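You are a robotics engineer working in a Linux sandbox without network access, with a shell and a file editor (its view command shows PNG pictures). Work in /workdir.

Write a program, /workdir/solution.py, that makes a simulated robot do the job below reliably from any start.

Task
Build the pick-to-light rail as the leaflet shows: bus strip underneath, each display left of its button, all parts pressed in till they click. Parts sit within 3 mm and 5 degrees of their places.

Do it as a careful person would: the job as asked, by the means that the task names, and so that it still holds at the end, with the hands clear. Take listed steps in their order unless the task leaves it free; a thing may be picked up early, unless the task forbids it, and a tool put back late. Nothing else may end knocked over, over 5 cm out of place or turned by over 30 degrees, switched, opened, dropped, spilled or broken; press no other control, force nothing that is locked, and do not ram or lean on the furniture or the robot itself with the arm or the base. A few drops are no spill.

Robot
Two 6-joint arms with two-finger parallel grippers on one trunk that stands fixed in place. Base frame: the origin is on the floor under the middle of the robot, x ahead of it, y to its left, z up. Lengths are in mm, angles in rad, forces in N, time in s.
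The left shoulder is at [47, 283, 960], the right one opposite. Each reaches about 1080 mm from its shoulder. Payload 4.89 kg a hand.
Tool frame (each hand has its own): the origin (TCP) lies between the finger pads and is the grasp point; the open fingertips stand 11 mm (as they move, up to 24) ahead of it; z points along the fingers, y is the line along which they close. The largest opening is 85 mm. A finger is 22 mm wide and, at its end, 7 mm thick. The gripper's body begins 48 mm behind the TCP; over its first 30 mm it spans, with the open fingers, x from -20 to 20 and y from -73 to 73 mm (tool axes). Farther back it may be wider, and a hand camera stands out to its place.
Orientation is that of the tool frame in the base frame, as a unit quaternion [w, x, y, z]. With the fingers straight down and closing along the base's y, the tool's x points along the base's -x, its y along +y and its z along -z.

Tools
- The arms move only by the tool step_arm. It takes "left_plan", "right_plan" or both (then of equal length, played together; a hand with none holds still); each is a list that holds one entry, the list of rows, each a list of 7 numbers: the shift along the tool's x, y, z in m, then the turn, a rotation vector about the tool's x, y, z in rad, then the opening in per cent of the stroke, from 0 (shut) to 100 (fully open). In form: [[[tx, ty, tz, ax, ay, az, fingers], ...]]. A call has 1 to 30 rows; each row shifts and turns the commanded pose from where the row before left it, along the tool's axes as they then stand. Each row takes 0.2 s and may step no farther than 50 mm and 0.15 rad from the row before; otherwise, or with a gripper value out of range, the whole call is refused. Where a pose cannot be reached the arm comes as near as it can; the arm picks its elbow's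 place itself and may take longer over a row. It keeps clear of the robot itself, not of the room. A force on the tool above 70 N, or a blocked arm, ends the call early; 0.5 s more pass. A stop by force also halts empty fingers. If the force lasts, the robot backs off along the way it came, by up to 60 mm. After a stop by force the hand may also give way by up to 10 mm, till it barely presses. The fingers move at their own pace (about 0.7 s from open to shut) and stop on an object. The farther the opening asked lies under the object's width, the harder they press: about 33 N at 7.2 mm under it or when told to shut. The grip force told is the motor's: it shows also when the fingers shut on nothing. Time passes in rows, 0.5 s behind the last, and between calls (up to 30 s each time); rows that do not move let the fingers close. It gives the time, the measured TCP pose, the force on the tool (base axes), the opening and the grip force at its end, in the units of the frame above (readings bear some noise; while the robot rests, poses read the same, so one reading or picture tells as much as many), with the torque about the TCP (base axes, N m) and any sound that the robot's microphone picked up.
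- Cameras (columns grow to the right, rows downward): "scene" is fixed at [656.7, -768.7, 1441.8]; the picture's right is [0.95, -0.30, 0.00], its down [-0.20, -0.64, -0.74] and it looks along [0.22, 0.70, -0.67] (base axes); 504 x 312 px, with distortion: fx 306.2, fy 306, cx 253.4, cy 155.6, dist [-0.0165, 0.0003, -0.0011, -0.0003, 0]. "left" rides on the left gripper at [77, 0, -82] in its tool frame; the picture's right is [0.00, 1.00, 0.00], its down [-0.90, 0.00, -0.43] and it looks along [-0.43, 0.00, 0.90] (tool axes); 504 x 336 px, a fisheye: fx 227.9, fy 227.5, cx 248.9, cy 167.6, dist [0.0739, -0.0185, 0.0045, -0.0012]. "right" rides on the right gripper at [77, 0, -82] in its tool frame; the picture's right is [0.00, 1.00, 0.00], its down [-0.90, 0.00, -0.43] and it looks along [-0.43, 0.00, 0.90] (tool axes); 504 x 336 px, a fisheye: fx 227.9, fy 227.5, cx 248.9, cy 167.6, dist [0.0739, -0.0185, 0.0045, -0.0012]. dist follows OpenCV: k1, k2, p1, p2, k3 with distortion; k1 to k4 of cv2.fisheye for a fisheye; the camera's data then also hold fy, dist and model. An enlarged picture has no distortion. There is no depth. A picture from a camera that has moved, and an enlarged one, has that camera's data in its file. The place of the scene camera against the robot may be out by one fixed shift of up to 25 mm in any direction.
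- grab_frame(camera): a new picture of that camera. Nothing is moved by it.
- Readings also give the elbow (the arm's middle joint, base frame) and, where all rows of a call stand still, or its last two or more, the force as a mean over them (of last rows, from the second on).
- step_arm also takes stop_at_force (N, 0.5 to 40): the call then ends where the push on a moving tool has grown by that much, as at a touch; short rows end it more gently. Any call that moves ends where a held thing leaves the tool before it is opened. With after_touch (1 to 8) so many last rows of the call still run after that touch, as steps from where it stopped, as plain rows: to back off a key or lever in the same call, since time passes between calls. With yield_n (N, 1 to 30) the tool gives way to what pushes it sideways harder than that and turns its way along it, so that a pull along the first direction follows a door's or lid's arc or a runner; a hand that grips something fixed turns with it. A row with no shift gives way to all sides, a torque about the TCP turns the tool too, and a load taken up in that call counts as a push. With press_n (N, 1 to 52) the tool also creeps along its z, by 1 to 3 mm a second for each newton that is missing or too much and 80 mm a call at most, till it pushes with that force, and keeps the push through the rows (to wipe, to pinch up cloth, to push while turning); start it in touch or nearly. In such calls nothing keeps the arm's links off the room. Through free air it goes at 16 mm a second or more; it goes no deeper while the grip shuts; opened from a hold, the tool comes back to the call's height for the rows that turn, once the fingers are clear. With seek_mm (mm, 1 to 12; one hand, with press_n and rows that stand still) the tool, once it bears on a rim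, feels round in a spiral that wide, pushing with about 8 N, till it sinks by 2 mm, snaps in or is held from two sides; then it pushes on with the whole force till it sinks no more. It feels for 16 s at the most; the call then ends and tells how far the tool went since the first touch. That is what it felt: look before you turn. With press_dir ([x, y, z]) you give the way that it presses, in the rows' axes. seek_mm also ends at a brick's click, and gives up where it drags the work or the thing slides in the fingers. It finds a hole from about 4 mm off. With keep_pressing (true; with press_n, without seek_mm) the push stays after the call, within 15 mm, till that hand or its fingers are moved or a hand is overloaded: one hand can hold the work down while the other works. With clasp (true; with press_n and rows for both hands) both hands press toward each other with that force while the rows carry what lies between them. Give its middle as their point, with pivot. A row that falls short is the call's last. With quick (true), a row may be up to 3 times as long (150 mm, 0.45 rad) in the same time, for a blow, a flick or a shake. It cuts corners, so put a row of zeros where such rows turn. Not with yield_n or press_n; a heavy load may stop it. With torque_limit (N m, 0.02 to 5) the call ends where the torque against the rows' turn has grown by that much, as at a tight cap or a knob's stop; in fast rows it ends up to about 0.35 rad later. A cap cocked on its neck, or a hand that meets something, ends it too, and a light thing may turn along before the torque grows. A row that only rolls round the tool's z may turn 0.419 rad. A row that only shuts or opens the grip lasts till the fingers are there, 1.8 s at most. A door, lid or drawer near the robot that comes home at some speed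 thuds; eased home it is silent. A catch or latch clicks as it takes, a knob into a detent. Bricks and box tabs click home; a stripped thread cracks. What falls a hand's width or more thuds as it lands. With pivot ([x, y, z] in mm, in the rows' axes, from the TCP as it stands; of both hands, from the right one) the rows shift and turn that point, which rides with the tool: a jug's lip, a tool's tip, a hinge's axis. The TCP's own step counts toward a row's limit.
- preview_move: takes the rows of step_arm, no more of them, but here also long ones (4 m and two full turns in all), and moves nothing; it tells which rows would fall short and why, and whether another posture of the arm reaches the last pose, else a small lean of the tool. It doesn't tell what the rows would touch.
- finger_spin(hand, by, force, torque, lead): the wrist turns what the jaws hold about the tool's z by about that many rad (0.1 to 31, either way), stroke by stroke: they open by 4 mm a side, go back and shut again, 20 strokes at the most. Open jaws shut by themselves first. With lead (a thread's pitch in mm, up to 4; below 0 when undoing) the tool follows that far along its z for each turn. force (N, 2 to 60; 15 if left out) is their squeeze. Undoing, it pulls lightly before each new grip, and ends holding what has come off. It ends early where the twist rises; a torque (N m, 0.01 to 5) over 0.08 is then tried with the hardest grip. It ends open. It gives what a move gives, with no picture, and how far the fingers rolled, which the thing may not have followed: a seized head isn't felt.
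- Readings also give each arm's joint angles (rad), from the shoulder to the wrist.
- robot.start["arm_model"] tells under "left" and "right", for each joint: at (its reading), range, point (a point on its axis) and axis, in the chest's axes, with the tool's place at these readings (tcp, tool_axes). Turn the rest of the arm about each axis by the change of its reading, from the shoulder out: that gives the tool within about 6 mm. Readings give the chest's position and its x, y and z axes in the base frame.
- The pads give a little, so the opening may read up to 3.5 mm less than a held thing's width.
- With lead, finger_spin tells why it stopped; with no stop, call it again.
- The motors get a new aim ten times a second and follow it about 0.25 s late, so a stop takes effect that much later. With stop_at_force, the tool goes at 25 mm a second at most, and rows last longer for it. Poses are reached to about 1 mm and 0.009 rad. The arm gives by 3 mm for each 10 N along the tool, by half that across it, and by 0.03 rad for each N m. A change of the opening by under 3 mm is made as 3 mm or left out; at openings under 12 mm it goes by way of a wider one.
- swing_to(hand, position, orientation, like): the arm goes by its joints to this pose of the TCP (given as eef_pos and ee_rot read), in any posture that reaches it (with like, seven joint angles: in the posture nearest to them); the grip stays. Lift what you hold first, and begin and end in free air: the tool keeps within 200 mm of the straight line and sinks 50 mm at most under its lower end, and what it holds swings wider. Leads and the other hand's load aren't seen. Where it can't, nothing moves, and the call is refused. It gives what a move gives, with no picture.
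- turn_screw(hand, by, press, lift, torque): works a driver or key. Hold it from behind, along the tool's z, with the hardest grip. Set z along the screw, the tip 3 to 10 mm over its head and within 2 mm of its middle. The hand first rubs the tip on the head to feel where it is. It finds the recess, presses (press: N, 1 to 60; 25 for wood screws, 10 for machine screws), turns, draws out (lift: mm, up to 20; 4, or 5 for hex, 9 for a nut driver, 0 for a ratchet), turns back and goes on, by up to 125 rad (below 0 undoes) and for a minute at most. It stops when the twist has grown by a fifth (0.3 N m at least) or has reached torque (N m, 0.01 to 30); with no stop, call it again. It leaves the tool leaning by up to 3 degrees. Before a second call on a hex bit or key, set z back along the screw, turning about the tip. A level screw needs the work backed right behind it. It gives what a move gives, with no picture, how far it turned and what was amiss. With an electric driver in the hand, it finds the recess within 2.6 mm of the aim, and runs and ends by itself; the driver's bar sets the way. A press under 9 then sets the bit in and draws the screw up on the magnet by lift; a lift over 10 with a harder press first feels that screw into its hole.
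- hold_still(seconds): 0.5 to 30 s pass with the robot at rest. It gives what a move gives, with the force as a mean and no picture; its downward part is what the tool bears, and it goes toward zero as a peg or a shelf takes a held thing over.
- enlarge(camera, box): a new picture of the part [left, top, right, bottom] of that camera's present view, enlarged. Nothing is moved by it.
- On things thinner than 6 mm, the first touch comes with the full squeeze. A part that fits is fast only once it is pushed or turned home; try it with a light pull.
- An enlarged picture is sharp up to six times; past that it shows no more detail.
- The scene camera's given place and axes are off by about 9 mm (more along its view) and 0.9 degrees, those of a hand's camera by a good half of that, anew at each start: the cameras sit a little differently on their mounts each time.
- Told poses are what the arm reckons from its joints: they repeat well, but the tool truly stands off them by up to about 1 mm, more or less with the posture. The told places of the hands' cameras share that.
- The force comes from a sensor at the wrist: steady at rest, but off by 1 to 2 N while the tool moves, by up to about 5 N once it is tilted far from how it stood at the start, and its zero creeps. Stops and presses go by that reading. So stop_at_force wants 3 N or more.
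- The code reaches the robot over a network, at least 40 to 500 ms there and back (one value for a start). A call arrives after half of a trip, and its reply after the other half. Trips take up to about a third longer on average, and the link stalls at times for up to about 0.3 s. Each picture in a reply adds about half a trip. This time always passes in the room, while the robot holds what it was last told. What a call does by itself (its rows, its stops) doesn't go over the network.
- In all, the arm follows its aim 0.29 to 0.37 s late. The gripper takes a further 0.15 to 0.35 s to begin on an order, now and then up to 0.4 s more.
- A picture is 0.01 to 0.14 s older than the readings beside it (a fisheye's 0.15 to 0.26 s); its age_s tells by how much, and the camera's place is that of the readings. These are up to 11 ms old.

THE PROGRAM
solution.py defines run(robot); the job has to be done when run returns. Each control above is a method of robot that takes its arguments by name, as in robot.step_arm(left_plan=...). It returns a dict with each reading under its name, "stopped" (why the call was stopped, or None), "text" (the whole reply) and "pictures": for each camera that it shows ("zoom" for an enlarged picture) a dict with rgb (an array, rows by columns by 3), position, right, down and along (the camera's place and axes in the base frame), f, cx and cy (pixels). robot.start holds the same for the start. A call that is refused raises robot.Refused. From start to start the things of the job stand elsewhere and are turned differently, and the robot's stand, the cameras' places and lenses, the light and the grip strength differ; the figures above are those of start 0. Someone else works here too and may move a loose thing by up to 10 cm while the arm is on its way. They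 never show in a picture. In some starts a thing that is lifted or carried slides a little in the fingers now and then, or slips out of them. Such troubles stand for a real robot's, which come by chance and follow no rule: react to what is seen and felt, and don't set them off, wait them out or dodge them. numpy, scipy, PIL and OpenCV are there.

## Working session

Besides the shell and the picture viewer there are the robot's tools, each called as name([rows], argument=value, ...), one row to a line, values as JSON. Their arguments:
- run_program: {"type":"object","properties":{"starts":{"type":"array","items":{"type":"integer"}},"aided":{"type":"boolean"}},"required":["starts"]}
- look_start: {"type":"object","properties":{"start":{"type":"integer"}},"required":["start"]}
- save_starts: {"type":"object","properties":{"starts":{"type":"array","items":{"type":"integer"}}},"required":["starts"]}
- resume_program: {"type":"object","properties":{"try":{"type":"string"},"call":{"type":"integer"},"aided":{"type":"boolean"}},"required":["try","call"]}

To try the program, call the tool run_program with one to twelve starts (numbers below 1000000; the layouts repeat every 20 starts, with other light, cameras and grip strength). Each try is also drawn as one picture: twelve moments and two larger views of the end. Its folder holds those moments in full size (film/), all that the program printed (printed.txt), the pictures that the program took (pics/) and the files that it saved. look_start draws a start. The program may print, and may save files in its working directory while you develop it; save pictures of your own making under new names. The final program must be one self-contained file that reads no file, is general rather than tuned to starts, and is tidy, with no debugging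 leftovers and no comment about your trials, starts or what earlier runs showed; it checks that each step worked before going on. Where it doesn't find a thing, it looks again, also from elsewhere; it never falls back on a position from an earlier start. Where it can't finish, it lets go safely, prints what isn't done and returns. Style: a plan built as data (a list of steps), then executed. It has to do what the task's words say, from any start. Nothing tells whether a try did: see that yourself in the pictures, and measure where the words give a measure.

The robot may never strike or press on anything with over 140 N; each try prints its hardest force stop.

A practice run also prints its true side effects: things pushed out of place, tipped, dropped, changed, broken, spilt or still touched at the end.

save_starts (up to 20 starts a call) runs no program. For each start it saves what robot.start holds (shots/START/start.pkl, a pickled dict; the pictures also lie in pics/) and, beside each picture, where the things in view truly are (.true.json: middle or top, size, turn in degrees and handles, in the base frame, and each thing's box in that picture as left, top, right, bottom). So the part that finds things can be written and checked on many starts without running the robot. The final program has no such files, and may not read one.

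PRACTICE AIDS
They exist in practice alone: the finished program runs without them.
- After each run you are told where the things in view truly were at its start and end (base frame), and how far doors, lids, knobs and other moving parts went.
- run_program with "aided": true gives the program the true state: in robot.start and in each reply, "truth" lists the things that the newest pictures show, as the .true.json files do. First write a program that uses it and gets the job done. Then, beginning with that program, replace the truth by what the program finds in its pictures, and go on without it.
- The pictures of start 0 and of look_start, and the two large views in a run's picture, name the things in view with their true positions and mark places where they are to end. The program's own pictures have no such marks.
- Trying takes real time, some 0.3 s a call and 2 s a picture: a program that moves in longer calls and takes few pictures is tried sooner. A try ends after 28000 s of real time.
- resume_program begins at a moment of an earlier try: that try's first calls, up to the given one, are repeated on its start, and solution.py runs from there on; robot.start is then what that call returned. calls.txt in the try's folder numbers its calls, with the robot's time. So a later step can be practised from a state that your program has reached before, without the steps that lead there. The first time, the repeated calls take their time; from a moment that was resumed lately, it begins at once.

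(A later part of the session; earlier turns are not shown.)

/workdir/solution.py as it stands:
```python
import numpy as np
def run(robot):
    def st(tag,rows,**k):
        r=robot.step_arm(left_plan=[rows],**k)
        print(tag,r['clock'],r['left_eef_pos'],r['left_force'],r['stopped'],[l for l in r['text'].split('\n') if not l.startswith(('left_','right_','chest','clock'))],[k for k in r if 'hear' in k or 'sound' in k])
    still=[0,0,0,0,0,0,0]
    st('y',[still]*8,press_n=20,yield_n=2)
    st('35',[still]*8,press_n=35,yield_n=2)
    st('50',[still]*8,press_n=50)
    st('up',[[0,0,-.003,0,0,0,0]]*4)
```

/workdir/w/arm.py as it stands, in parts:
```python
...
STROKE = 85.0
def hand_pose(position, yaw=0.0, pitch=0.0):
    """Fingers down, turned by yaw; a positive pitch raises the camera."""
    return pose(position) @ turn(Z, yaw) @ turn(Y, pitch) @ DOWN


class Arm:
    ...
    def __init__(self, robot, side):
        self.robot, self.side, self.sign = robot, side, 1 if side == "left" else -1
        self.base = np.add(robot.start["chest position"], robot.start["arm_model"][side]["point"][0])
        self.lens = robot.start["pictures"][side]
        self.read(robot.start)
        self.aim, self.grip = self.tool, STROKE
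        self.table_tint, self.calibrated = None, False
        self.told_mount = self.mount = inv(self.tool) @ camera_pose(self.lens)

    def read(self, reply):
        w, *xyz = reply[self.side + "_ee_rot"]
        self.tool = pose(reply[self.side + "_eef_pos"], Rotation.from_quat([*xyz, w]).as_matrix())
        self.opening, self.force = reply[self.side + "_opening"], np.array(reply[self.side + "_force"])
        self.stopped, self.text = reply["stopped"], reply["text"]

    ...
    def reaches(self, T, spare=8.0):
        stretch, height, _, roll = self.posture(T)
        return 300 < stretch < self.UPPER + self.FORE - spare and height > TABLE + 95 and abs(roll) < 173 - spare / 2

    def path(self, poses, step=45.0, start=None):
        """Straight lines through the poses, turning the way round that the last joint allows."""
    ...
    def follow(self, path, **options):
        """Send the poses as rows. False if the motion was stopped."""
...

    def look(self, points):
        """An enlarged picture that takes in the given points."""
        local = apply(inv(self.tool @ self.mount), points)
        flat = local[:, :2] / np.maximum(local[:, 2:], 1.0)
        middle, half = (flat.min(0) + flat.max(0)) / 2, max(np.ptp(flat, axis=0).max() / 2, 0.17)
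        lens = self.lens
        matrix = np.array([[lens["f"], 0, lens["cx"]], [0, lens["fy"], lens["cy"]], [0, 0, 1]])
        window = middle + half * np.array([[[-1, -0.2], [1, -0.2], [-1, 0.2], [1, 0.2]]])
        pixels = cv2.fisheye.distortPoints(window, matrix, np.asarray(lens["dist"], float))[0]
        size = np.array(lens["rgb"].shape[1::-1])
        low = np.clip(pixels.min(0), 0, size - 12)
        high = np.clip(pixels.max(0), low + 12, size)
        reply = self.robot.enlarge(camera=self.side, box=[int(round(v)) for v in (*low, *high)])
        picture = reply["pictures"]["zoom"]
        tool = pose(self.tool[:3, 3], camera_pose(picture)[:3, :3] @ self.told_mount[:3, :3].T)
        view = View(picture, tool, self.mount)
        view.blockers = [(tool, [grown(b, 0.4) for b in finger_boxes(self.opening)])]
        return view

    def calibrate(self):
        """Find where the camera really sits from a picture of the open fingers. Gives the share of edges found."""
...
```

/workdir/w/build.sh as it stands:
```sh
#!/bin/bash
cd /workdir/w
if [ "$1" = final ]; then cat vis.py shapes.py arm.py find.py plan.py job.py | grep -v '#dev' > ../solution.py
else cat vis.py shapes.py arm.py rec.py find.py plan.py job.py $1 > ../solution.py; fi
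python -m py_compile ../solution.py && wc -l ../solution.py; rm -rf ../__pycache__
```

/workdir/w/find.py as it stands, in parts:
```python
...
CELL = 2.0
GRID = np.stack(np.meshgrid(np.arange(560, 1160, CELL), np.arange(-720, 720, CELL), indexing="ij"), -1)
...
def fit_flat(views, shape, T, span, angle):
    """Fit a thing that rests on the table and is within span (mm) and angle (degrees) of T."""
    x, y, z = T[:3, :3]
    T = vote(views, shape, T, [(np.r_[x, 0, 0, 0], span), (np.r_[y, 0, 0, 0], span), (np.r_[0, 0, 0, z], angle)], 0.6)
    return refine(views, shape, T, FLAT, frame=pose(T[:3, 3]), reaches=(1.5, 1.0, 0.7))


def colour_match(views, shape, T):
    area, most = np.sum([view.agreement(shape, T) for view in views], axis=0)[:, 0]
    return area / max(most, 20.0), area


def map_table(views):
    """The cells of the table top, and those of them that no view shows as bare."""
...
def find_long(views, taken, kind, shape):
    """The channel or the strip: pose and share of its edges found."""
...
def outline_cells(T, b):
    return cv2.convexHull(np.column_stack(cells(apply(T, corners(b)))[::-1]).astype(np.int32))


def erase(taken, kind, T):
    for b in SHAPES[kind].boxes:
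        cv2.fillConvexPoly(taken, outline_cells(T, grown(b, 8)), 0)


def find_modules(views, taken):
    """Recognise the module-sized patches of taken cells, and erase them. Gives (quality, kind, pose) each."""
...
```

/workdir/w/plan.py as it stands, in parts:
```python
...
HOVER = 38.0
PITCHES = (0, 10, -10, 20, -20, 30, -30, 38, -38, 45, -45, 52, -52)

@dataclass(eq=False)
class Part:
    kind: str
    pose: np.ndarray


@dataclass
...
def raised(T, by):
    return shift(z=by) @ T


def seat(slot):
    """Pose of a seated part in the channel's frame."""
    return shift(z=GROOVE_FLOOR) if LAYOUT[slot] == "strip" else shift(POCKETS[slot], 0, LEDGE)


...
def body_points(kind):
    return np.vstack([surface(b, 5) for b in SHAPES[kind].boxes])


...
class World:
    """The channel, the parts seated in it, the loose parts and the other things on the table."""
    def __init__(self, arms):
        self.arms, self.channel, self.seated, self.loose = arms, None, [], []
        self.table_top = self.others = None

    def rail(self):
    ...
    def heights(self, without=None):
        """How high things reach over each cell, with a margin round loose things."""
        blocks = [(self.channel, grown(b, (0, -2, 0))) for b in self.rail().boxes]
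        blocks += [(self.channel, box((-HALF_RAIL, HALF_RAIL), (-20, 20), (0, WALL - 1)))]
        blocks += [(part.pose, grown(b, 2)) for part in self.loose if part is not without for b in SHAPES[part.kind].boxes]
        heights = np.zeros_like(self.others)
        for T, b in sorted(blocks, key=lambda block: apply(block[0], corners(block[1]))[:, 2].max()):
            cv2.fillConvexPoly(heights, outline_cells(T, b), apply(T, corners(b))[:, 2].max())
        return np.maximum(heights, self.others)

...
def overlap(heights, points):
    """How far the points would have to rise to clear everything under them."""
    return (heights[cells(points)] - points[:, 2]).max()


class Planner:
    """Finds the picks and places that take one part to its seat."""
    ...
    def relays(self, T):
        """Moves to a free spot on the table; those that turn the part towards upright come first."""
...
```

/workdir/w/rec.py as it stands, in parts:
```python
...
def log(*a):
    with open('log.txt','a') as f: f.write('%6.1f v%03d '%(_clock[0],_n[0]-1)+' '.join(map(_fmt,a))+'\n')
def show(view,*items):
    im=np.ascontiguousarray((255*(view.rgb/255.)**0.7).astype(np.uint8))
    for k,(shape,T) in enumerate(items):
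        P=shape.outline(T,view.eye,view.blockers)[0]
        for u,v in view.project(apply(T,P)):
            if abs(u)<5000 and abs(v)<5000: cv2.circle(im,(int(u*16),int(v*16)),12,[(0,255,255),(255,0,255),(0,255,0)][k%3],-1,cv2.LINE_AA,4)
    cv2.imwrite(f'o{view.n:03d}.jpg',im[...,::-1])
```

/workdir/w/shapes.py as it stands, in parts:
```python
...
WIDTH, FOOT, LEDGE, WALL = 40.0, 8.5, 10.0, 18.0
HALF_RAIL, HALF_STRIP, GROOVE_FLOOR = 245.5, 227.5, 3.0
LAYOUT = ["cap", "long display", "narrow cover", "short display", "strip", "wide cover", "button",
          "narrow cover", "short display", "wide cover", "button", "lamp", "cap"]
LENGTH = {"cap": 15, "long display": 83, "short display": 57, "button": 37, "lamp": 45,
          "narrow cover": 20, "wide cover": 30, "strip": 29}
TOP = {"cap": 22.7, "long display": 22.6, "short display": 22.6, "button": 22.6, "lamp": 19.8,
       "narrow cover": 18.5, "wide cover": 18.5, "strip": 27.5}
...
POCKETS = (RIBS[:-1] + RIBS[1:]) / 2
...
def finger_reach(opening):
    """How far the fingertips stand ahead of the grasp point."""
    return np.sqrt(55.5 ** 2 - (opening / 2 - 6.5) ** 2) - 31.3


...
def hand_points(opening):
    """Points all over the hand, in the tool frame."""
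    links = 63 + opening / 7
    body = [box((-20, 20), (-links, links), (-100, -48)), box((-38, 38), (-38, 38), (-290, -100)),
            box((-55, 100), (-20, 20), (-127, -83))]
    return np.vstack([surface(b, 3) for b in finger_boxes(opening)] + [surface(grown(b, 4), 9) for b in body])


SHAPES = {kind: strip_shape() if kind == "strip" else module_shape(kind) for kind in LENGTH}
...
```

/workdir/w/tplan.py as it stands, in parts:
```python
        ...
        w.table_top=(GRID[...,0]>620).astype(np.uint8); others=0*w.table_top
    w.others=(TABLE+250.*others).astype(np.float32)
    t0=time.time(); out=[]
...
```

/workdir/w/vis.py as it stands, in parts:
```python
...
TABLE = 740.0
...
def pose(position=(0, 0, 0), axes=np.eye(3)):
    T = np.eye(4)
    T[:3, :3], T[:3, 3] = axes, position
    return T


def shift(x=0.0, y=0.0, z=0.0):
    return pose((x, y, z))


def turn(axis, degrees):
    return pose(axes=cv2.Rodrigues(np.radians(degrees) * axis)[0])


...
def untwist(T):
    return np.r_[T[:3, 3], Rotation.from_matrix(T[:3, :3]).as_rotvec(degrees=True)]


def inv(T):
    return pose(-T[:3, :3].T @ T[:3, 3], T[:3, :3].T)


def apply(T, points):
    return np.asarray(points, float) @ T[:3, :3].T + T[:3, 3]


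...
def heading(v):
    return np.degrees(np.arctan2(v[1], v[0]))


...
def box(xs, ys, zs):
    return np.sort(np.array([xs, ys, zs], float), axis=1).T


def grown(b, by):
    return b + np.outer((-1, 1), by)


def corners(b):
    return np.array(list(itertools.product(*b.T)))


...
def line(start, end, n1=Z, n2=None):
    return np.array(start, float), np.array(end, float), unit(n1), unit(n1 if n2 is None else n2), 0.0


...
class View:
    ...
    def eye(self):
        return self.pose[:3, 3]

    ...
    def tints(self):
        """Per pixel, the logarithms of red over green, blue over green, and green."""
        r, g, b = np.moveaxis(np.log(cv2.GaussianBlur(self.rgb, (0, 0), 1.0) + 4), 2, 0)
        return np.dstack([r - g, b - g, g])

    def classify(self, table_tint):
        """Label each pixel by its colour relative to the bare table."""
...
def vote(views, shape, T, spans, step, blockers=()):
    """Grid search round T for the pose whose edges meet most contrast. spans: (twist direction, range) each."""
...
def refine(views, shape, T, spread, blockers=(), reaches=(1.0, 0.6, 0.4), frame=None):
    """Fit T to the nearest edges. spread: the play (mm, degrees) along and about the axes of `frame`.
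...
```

```bash
cd /workdir/w
python - <<'E'
s=open('arm.py').read()
s=s.replace('''        self.stopped, self.text = reply["stopped"], reply["text"]''','''        self.stopped = reply["stopped"]
        self.clicks += sum(line.count("snap") + line.count("click") for line in reply["text"].splitlines() if "heard" in line)
        if reply["stopped"] and 'as much as was asked' not in reply["stopped"] or "heard" in reply["text"]: log("reply", reply["stopped"], [l for l in reply["text"].splitlines() if "heard" in l])  #dev''')
s=s.replace("        self.read(robot.start)\n","        self.clicks = 0\n        self.read(robot.start)\n")
s=s.replace('''    def look(self''','''    def press(self, force):
        """Push straight down, giving way sideways, then ease off."""
        down = (-self.aim[2, :3]).tolist()
        self.follow([self.aim] * 8, press_n=force, press_dir=down, yield_n=2)
        log("pressing", force, self.force, self.tool[2, 3])  #dev
        self.follow([self.aim] * 4, press_n=2, press_dir=down)

    def set_grip(self, opening):
        self.grip = opening
        self.follow([self.aim] * 2)

    def look(self''')
open('arm.py','w').write(s)
E
cat > job.py <<'E'


# ---------------------------------------------------------------- doing the job

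NUDGES = ((0, 0), (0, 0), (0.8, 0), (-0.8, 0), (0, 0.8), (0, -0.8))
# Where the fingertips push on a part, clear of its knob: place along the rail, opening, turn of the hand.
PUSH = {"long display": (-12, 0, 0), "short display": (-12, 0, 90), "button": (0, 29, 0), "lamp": (0, 35, 0),
        "cap": (0, 0, 90), "narrow cover": (0, 0, 90), "wide cover": (0, 0, 90)}


class Setback(Exception):
    """A step did not go as expected; it is tried again after a fresh look at the table."""


@dataclass
class Load:
    """A held part, the move that it is making, and its pose in the tool frame."""
    part: Part
    move: Move
    pose: np.ndarray


def window(middle, half):
    return corners(box(*[(m - half, m + half) for m in middle[:2]], (middle[2], middle[2])))


class Job:
    def __init__(self, robot):
        self.arms = [Arm(robot, side) for side in ("left", "right")]
        self.world = World(self.arms)
        self.load = None

    # ---- moving about

    def park(self, arms=None):
        for arm in self.arms if arms is None else arms:
            home = hand_pose((480, 560 * arm.sign, 1040))
            if np.abs(arm.aim - home).max() > 5:
                self.travel(arm, home)

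    def use(self, arm, opening):
        self.park([other for other in self.arms if other is not arm])
        arm.grip = opening

    def travel(self, arm, goal):
        """Go to the goal, low but clear of everything."""
        load, start, points = self.load, arm.aim, hand_points(int(max(arm.grip, arm.opening)))
        if load:
            points = np.vstack([points, apply(load.pose, body_points(load.part.kind))])
        heights = self.world.heights(without=load and load.part)

        def drawn_in(T, limit):
            out = np.array([min(T[0, 3], limit), T[1, 3]]) - arm.base[:2]
            xy = arm.base[:2] + out * min(1, 830 / np.linalg.norm(out))
            return hand_pose((*xy, T[2, 3]), heading(T[:3, 1]) - 90)

        routes = [[goal]] + [[drawn_in(start, x), drawn_in(goal, x), goal] for x in (860, 760, 680, 620)]
        for ceiling, route in itertools.product((110, 400), routes):
            level = max(T[2, 3] + overlap(heights, apply(T, points)) for T in arm.path(route, 10)) + 12
            way = [raised(T, max(level - T[2, 3], 0)) for T in [start, *route]]
            if level < TABLE + ceiling and all(arm.reaches(T, 0) for T in arm.path(way)[2:]):
                way = way[int(level <= start[2, 3]):] + [goal] * int(level > goal[2, 3])
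                log("travel", arm.side, len(route), level - TABLE)  #dev
                if not arm.move(*way):
                    raise Setback(f"the arm was stopped on its way: {arm.stopped}")
                return
        raise Setback("there is no clear way for the arm")

    def over_rail(self, x, height, turns):
        """An arm and a pose for its hand above this place along the rail, as upright as the reach allows."""
        heights, channel = self.world.heights(), self.world.channel
        arms = sorted(self.arms, key=lambda arm: arm.aim[0, 3] < 520)
        for pitch, arm, yaw in itertools.product(PITCHES[:7], arms, turns):
            tool = hand_pose(apply(channel, (x, 0, height)), heading(channel[:3, 0]) + yaw, pitch) @ shift(z=-22)
            if arm.reaches(tool) and arm.reaches(raised(tool, HOVER)) and overlap(heights, apply(raised(tool, 8), hand_points(0))) < 0:
                return arm, tool
        raise Setback("the rail is out of reach")

    # ---- looking

    def survey(self):
        """Look over the whole table with both hands and work out what lies where."""
        world, views = self.world, []
        for arm in sorted(self.arms, key=lambda arm: arm.aim[0, 3] < 520):
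            self.use(arm, STROKE)
            mine = []
            for y in (110, 330, 550):
                self.travel(arm, hand_pose((820, y * arm.sign, 1040), -90 * arm.sign))
                arm.calibrated = arm.calibrated or arm.calibrate() > 0.9
                mine += [arm.look(window((x, y * arm.sign, TABLE), 160)) for x in (730, 940)]
            arm.table_tint = np.median([view.tints()[::8, ::8] for view in mine], axis=(0, 1, 2))[:2]
            for view in mine:
                view.pose = view.tool @ arm.mount
                view.classify(arm.table_tint)
            views += mine
        world.update(views)
        if world.channel is None:
            raise Setback("the channel was not found")

    def see_in_hand(self):
        """Measure how the held part sits between the fingers."""
        load = self.load
        arm, shape = load.move.arm, SHAPES[load.part.kind]
        if arm.opening < load.move.width - 6:
            raise Setback(f"the {load.part.kind} has slipped out of the fingers")
        view = arm.look(apply(arm.tool @ load.pose, corners(grown(shape.boxes[0], 12))))
        view.classify(arm.table_tint)
        expected = view.tool @ load.pose
        pads = pose(apply(expected, shape.boxes[0].mean(0)), view.tool[:3, :3])
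        x, y, z = load.pose[:3, :3]
        fits = [refine([view], shape, expected, [1, 0.5, 1, 0.7, 0.4, 0.7], frame=pads, reaches=(1.2, 0.7, 0.4))]
        for angle in range(-18, 19, 4) if fits[0][1] < 0.85 else ():
            T = pads @ turn(Y, angle) @ inv(pads) @ expected
            T = vote([view], shape, T, [(np.r_[x, 0, 0, 0], 8), (np.r_[z, 0, 0, 0], 8)], 0.4)
            T, share = refine([view], shape, T, [2, 0.7, 2, 1, 2, 1], frame=pads)
            fits.append((T, share - 0.08))
        T, share = max(fits, key=lambda fit: fit[1] + 0.5 * colour_match([view], shape, fit[0])[0])
        log("in hand", load.part.kind, fits[0][1], share, untwist(inv(pads) @ T @ inv(expected) @ pads)); show(view, (shape, T)); keep(view, "hand", load.part.kind, expected, T)  #dev
        if share < 0.45:
            raise Setback(f"the {load.part.kind} was not seen in the hand")
        load.pose = inv(view.tool) @ T

    def see_rail(self, views, x):
        """Refit the channel's pose near this place along it."""
        world, rail = self.world, self.world.rail()
        T = vote(views, rail, world.channel, [(np.eye(6)[0], 5), (np.eye(6)[1], 5)], 0.4)
        T, share = refine(views, rail, T, [2, 2, 1, 0.3, 0.2, 0.5], frame=T @ shift(x, 0, WALL))
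        log("rail", share, untwist(inv(world.channel @ shift(x)) @ T @ shift(x))); show(views[0], (rail, T)); keep(views[0], "rail", list(world.seated), world.channel, T)  #dev
        if share < 0.4:
            raise Setback("the channel is no longer where it was")
        world.channel = shift(*apply(T, (x, 0, 0))[:2], TABLE) @ turn(Z, heading(T[:3, 0])) @ shift(-x)
        return T

    def see_seat(self, arm, slot):
        """How far the part in this slot is from its seat (a twist), and the channel's pose."""
        kind, x = LAYOUT[slot], POCKETS[slot]
        shape, views = SHAPES[kind], []
        for end in (-HALF_STRIP + 40, HALF_STRIP - 40) if kind == "strip" else ():
            arm, tool = self.over_rail(end, 90, (0, 180))
            self.use(arm, STROKE)
            self.travel(arm, tool)
            view = arm.look(window(apply(self.world.channel, (end, 0, LEDGE)), 60))
            channel = self.see_rail([view], end)
            T = vote([view], shape, channel @ seat(slot), [(np.eye(6)[k], 6) for k in range(3)], 0.5, [(channel, SHAPES["channel"].boxes)])
            T, share = refine([view], shape, T, [2, 2, 2, 0.2, 0.2, 0.2], [(channel, SHAPES["channel"].boxes)], frame=T @ shift(end))
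            views.append(untwist(inv(channel @ seat(slot) @ shift(end)) @ T @ shift(end)))
            log("strip end", share, views[-1]); show(view, (shape, T))  #dev
        if views:
            return max(views, key=np.linalg.norm), channel
        view = arm.look(window(apply(self.world.channel, (x, 0, 25)), 35 + LENGTH[kind] / 2))
        view.blockers.append((self.world.channel @ seat(slot), [grown(b, 2) for b in shape.boxes]))
        channel = self.see_rail([view], x)
        view.blockers[-1] = channel, self.world.rail().boxes
        T = vote([view], shape, channel @ seat(slot) @ shift(z=3), [(np.eye(6)[2], 5)], 0.3)
        T, share = refine([view], shape, T, [0.4, 0.4, 3, 2, 2, 1], frame=T)
        error = untwist(inv(channel @ seat(slot)) @ T)
        log("seat", kind, share, error); show(view, (shape, T)); keep(view, "seat", kind, channel @ seat(slot), T)  #dev
        if share < 0.4:
            raise Setback(f"the {kind} was not seen in its pocket")
        return error, channel

    # ---- handling

    def pick(self, part, move):
        arm, shape = move.arm, SHAPES[part.kind]
        self.use(arm, move.opening)
        self.travel(arm, raised(move.grasp, HOVER))
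        view = arm.look(window(apply(part.pose, shape.boxes[0].mean(0)), 58))
        view.classify(arm.table_tint)
        T, _ = fit_flat([view], shape, part.pose, 5, 3)
        T, share = refine([view], shape, T, [2, 2, 1, 0.3, 0.3, 2], frame=pose(apply(T, shape.boxes[0].mean(0))))
        match = colour_match([view], shape, T)[0]
        log("pick", part.kind, arm.side, share, match, untwist(inv(part.pose) @ T)); show(view, (shape, T)); keep(view, "pick", part.kind, part.pose, T)  #dev
        if share < 0.5 or match < 0.35:
            raise Setback(f"the {part.kind} is no longer where it was")
        grasp, part.pose = T @ inv(part.pose) @ move.grasp, T
        arm.move(raised(grasp, 26), step=15)
        if not arm.move(grasp, step=5, stop_at_force=8):
            raise Setback(f"the fingers met something beside the {part.kind}")
        arm.set_grip(0)
        log("gripped", arm.opening - move.width, arm.force, untwist(inv(grasp) @ arm.tool))  #dev
        if not -5 < arm.opening - move.width < 2:
            raise Setback(f"the {part.kind} was not gripped")
        held = inv(arm.tool) @ T
        self.load = Load(part, move, shift(y=-apply(held, shape.boxes[0].mean(0))[1]) @ held)

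    def let_go(self, arm, opening, rise=30):
        self.load = None
        arm.set_grip(opening)
        arm.move(raised(arm.aim, rise), step=15)

    def set_down(self, target):
        load, arm = self.load, self.load.move.arm
        self.travel(arm, raised(target @ inv(load.pose), 15))
        self.see_in_hand()
        end = target @ inv(load.pose)
        arm.move(raised(end, 8), step=10)
        arm.move(raised(end, -3), step=2, stop_at_force=4)
        log("set down", bool(arm.stopped), untwist(inv(target) @ arm.tool @ load.pose))  #dev
        if arm.tool[2, 3] > end[2, 3] + 5:
            raise Setback(f"something is in the way of the {load.part.kind}")
        load.part.pose = target
        self.let_go(arm, load.move.width + 8)

    def insert(self, slot):
        """Lower the held part into its pocket and press it. True if it clicked."""
        load, world = self.load, self.world
        arm, kind, x = load.move.arm, load.part.kind, POCKETS[slot]
        seated = inv(world.channel) @ load.move.target
        for nudge in NUDGES:
            self.travel(arm, raised(world.channel @ seated @ inv(load.pose), 28))
            self.see_in_hand()
            view = arm.look(window(apply(world.channel, (x, 0, LEDGE)), 130 if kind == "strip" else 75))
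            view.blockers.append((view.tool @ load.pose, [grown(b, 1) for b in SHAPES[kind].boxes]))
            target = self.see_rail([view], x) @ shift(*nudge) @ seated
            end, clicks = target @ inv(load.pose), arm.clicks
            arm.move(raised(end, 18), step=10)
            arm.move(raised(end, -3), step=2.5, stop_at_force=5)
            log("touch", bool(arm.stopped), untwist(inv(target) @ arm.tool @ load.pose))  #dev
            if arm.opening < load.move.width - 6:
                raise Setback(f"the {kind} has slipped out of the fingers")
            for force in (10,) if kind == "strip" else (25, 40):
                arm.press(force)
                height = arm.tool[2, 3] - end[2, 3]
                log("press", force, arm.clicks - clicks, arm.force, untwist(inv(target) @ arm.tool @ load.pose))  #dev
                if arm.clicks > clicks or height > 6:
                    break
            # Beside a narrow cover the pads may land on its neighbours, which by then hold it in line.
            if arm.clicks > clicks or height < {"strip": 2.5, "narrow cover": 13.2}.get(kind, 6):
                self.let_go(arm, load.move.width + 7)
                return arm.clicks > clicks
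        raise Setback(f"the {kind} does not go into its pocket")

    def push_home(self, slot):
        """Press a part that stands in its pocket with the fingertips. True if it clicked."""
        kind = LAYOUT[slot]
        along, opening, yaw = PUSH[kind]
        x, top = POCKETS[slot] + along, LEDGE + TOP[kind]
        arm, tool = self.over_rail(x, top, (yaw, yaw + 180))
        self.use(arm, 50)
        self.travel(arm, raised(tool, HOVER))
        error, channel = self.see_seat(arm, slot)
        arm.set_grip(opening)
        end = pose(apply(channel, (x, 0, top)), tool[:3, :3]) @ shift(z=-finger_reach(opening))
        clicks = arm.clicks
        arm.move(raised(end, 16), step=10)
        arm.move(raised(end, -3), step=2.5, stop_at_force=5)
        log("push touch", arm.tool[2, 3] - end[2, 3])  #dev
        arm.press(40)
        log("pushed", arm.clicks - clicks, arm.tool[2, 3] - end[2, 3])  #dev
        arm.move(raised(arm.aim, HOVER), step=15)
        arm.set_grip(50)
        return arm, arm.clicks > clicks

    def fit(self, slot):
        """Take the part for this slot to its seat, by way of the table where it needs another grip."""
        world, kind = self.world, LAYOUT[slot]
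        while True:
            part, move = world.next_move(slot)
            log("move", part.kind, slot, move.arm.side, move.final, move.opening, move.grasp, move.target)  #dev
            self.pick(part, move)
            if move.final:
                break
            self.set_down(move.target)
        arm, clicked = move.arm, self.insert(slot)
        world.loose.remove(part)
        if not clicked and kind != "strip":
            arm, clicked = self.push_home(slot)
        error, _ = self.see_seat(arm, slot)
        if not clicked and np.abs(error[:3]).max() > (2.5 if kind == "strip" else 0.7):
            raise Setback(f"the {kind} is not home")
        world.seated.append(slot)

    def recover(self):
        """Put back what is held, open the hands and lift them clear."""
        load = self.load
        if load:
            try:
                self.set_down(load.part.pose)
            except Setback:
                pass
        self.load = None
        for arm in self.arms:
            if arm.aim[2, 3] < TABLE + 120:
                self.let_go(arm, min(max(arm.opening + 8, 30), STROKE), HOVER)


# The leaflet's order: strip, displays, lamp and buttons, then caps and covers.
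ORDER = ["strip", "long display", "short display", "lamp", "button", "cap", "wide cover", "narrow cover"]
PLAN = ([("find the channel and the parts", Job.survey, ())]
        + [(f"fit the {kind} in place {slot + 1} from the arrow", Job.fit, (slot,))
           for kind in ORDER for slot in range(len(LAYOUT)) if LAYOUT[slot] == kind]
        + [("take the hands clear", Job.park, ())])
ATTEMPTS = 5


def carry_out(job, name, action, arguments):
    for attempt in range(ATTEMPTS):
        try:
            if attempt and action is not Job.survey:
                job.survey()
            action(job, *arguments)
            return True
        except (Setback, job.refused) as setback:
            print(f"{name}: {setback}")
            log("SETBACK", name, setback)  #dev
            job.recover()
    return False


def run(robot):
    job = Job(robot)
    job.refused = robot.Refused
    for index, step in enumerate(PLAN):
        if not carry_out(job, *step):
            print("Not done:", "; ".join(name for name, _, _ in PLAN[index:-1]))
            carry_out(job, *PLAN[-1])
            return
    print("The rail is built.")
E
python - <<'E'
s=open('/workdir/w/plan.py').read()
s=s.replace('''        self.table_top = self.others = None
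''','''        self.table_top, self.others = None, np.full(GRID.shape[:2], TABLE, np.float32)

    def update(self, views):
        """Work out afresh what lies where from views of the whole table."""
        self.table_top, taken = map_table(views)
        channel, share = find_long(views, taken, "channel", self.rail())
        log("channel", channel, share)  #dev
        self.channel, self.loose = channel if share > 0.5 else None, []
        cv2.fillConvexPoly(taken, outline_cells(channel, box((-252, 252), (-28, 28), (0, 0))), 0)
        if LAYOUT.index("strip") not in self.seated:
            T, share = find_long(views, taken, "strip", SHAPES["strip"])
            log("strip", T, share)  #dev
            if share > 0.5:
                self.loose.append(Part("strip", T))
                erase(taken, "strip", T)
        self.loose += [Part(kind, T) for _, kind, T in find_modules(views, taken)]
        # What is left is taken to rise backwards from its front edge, as the leaflets do.
        left = cv2.dilate(cv2.morphologyEx(taken, cv2.MORPH_OPEN, np.ones((5, 5))), np.ones((5, 5)))
        depth = np.cumsum(left, axis=0) * CELL
        self.others = (TABLE + ((left > 0) | (depth > 80)) * np.minimum(20 + 2.2 * depth, 280)).astype(np.float32)

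    def next_move(self, slot):
        """The part to handle next for this slot and its move; a neighbour is shifted if it blocks the way."""
        place = apply(self.channel, (POCKETS[slot], 0, 0))
        parts = sorted((p for p in self.loose if p.kind == LAYOUT[slot]),
                       key=lambda p: (not p.moved, np.linalg.norm(p.pose[:3, 3] - place)))
        for part in parts:
            if move := Planner(self, part, slot).next_move(part.pose):
                part.moved = True
                return part, move
        near = [p.pose[:3, 3] for p in parts] + [place]
        gaps = {p: min(np.linalg.norm(p.pose[:3, 3] - q) for q in near) for p in self.loose if p not in parts and not p.moved}
        for other in sorted(gaps, key=gaps.get) if parts else ():
            if gaps[other] < 110 and (move := next(Planner(self, other, None).relays(other.pose), None)):
                other.moved = True
                return other, move
        raise Setback(f"the {LAYOUT[slot]} cannot be reached" if parts else f"no {LAYOUT[slot]} was found")
''')
s=s.replace('''    kind: str
    pose: np.ndarray
''','''    kind: str
    pose: np.ndarray
    moved: bool = False
''')
s=s.replace('''        blocks = [(self.channel, grown(b, (0, -2, 0))) for b in self.rail().boxes]
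        blocks += [(self.channel, box((-HALF_RAIL, HALF_RAIL), (-20, 20), (0, WALL - 1)))]
        blocks += [(part.pose, grown(b, 2)) for part in self.loose if part is not without for b in SHAPES[part.kind].boxes]
''','''        blocks = [(part.pose, grown(b, 2)) for part in self.loose if part is not without for b in SHAPES[part.kind].boxes]
        if self.channel is not None:
            blocks += [(self.channel, box((-HALF_RAIL, HALF_RAIL), (-20, 20), (0, WALL - 1)))]
            blocks += [(self.channel @ seat(slot), grown(b, (0, -2, 0))) for slot in self.seated for b in SHAPES[LAYOUT[slot]].boxes]
''')
s=s.replace('''@dataclass(eq=False)''','''class Setback(Exception):
    """A step did not go as expected; it is tried again after a fresh look at the table."""


@dataclass(eq=False)''')
open('/workdir/w/plan.py','w').write(s)
j=open('/workdir/w/job.py').read()
j=j.replace('''class Setback(Exception):
    """A step did not go as expected; it is tried again after a fresh look at the table."""


''','')
open('/workdir/w/job.py','w').write(j)
r=open('/workdir/w/rec.py').read()
r+='''def keep(view,tag,kind,T0,T):
    _pk.dump(dict(n=view.n,tag=tag,kind=kind,T0=T0,T=T,blockers=view.blockers),open(f'k{view.n:03d}{tag}.pkl','wb'))
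'''
open('/workdir/w/rec.py','w').write(r)
t=open('/workdir/w/tplan.py').read()
t=t.replace("w.others=(TABLE+250.*others).astype(np.float32)","depth=np.cumsum(others,axis=0)*CELL; w.others=(TABLE + ((others > 0) | (depth > 80)) * np.minimum(20 + 2.2 * depth, 280)).astype(np.float32)")
open('/workdir/w/tplan.py','w').write(t)
E
./build.sh; python tplan.py 5 0; python -m pyflakes ../solution.py 2>&1 | head
```

```text
1264 ../solution.py
5 strip:L0 long :R10 short:L0 short:R0 lamp:L30 butto:R0 butto:L20 cap:L10>R45>L-0 cap:R45>R0 wide :R0 wide :L10 narro:FAIL[1064.   81.] narro:R-10 2.4
0 strip:L0 long :R20 short:L0 short:R0 lamp:L0>R0 butto:R38>R0 butto:R0 cap:L0>L-38>L0 cap:R-38>R0 wide :R-10 wide :L30 narro:L20 narro:L10 2.5
python3.13: No module named pyflakes
```

```bash
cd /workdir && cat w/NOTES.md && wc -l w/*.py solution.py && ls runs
```

```text
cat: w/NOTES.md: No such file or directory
```

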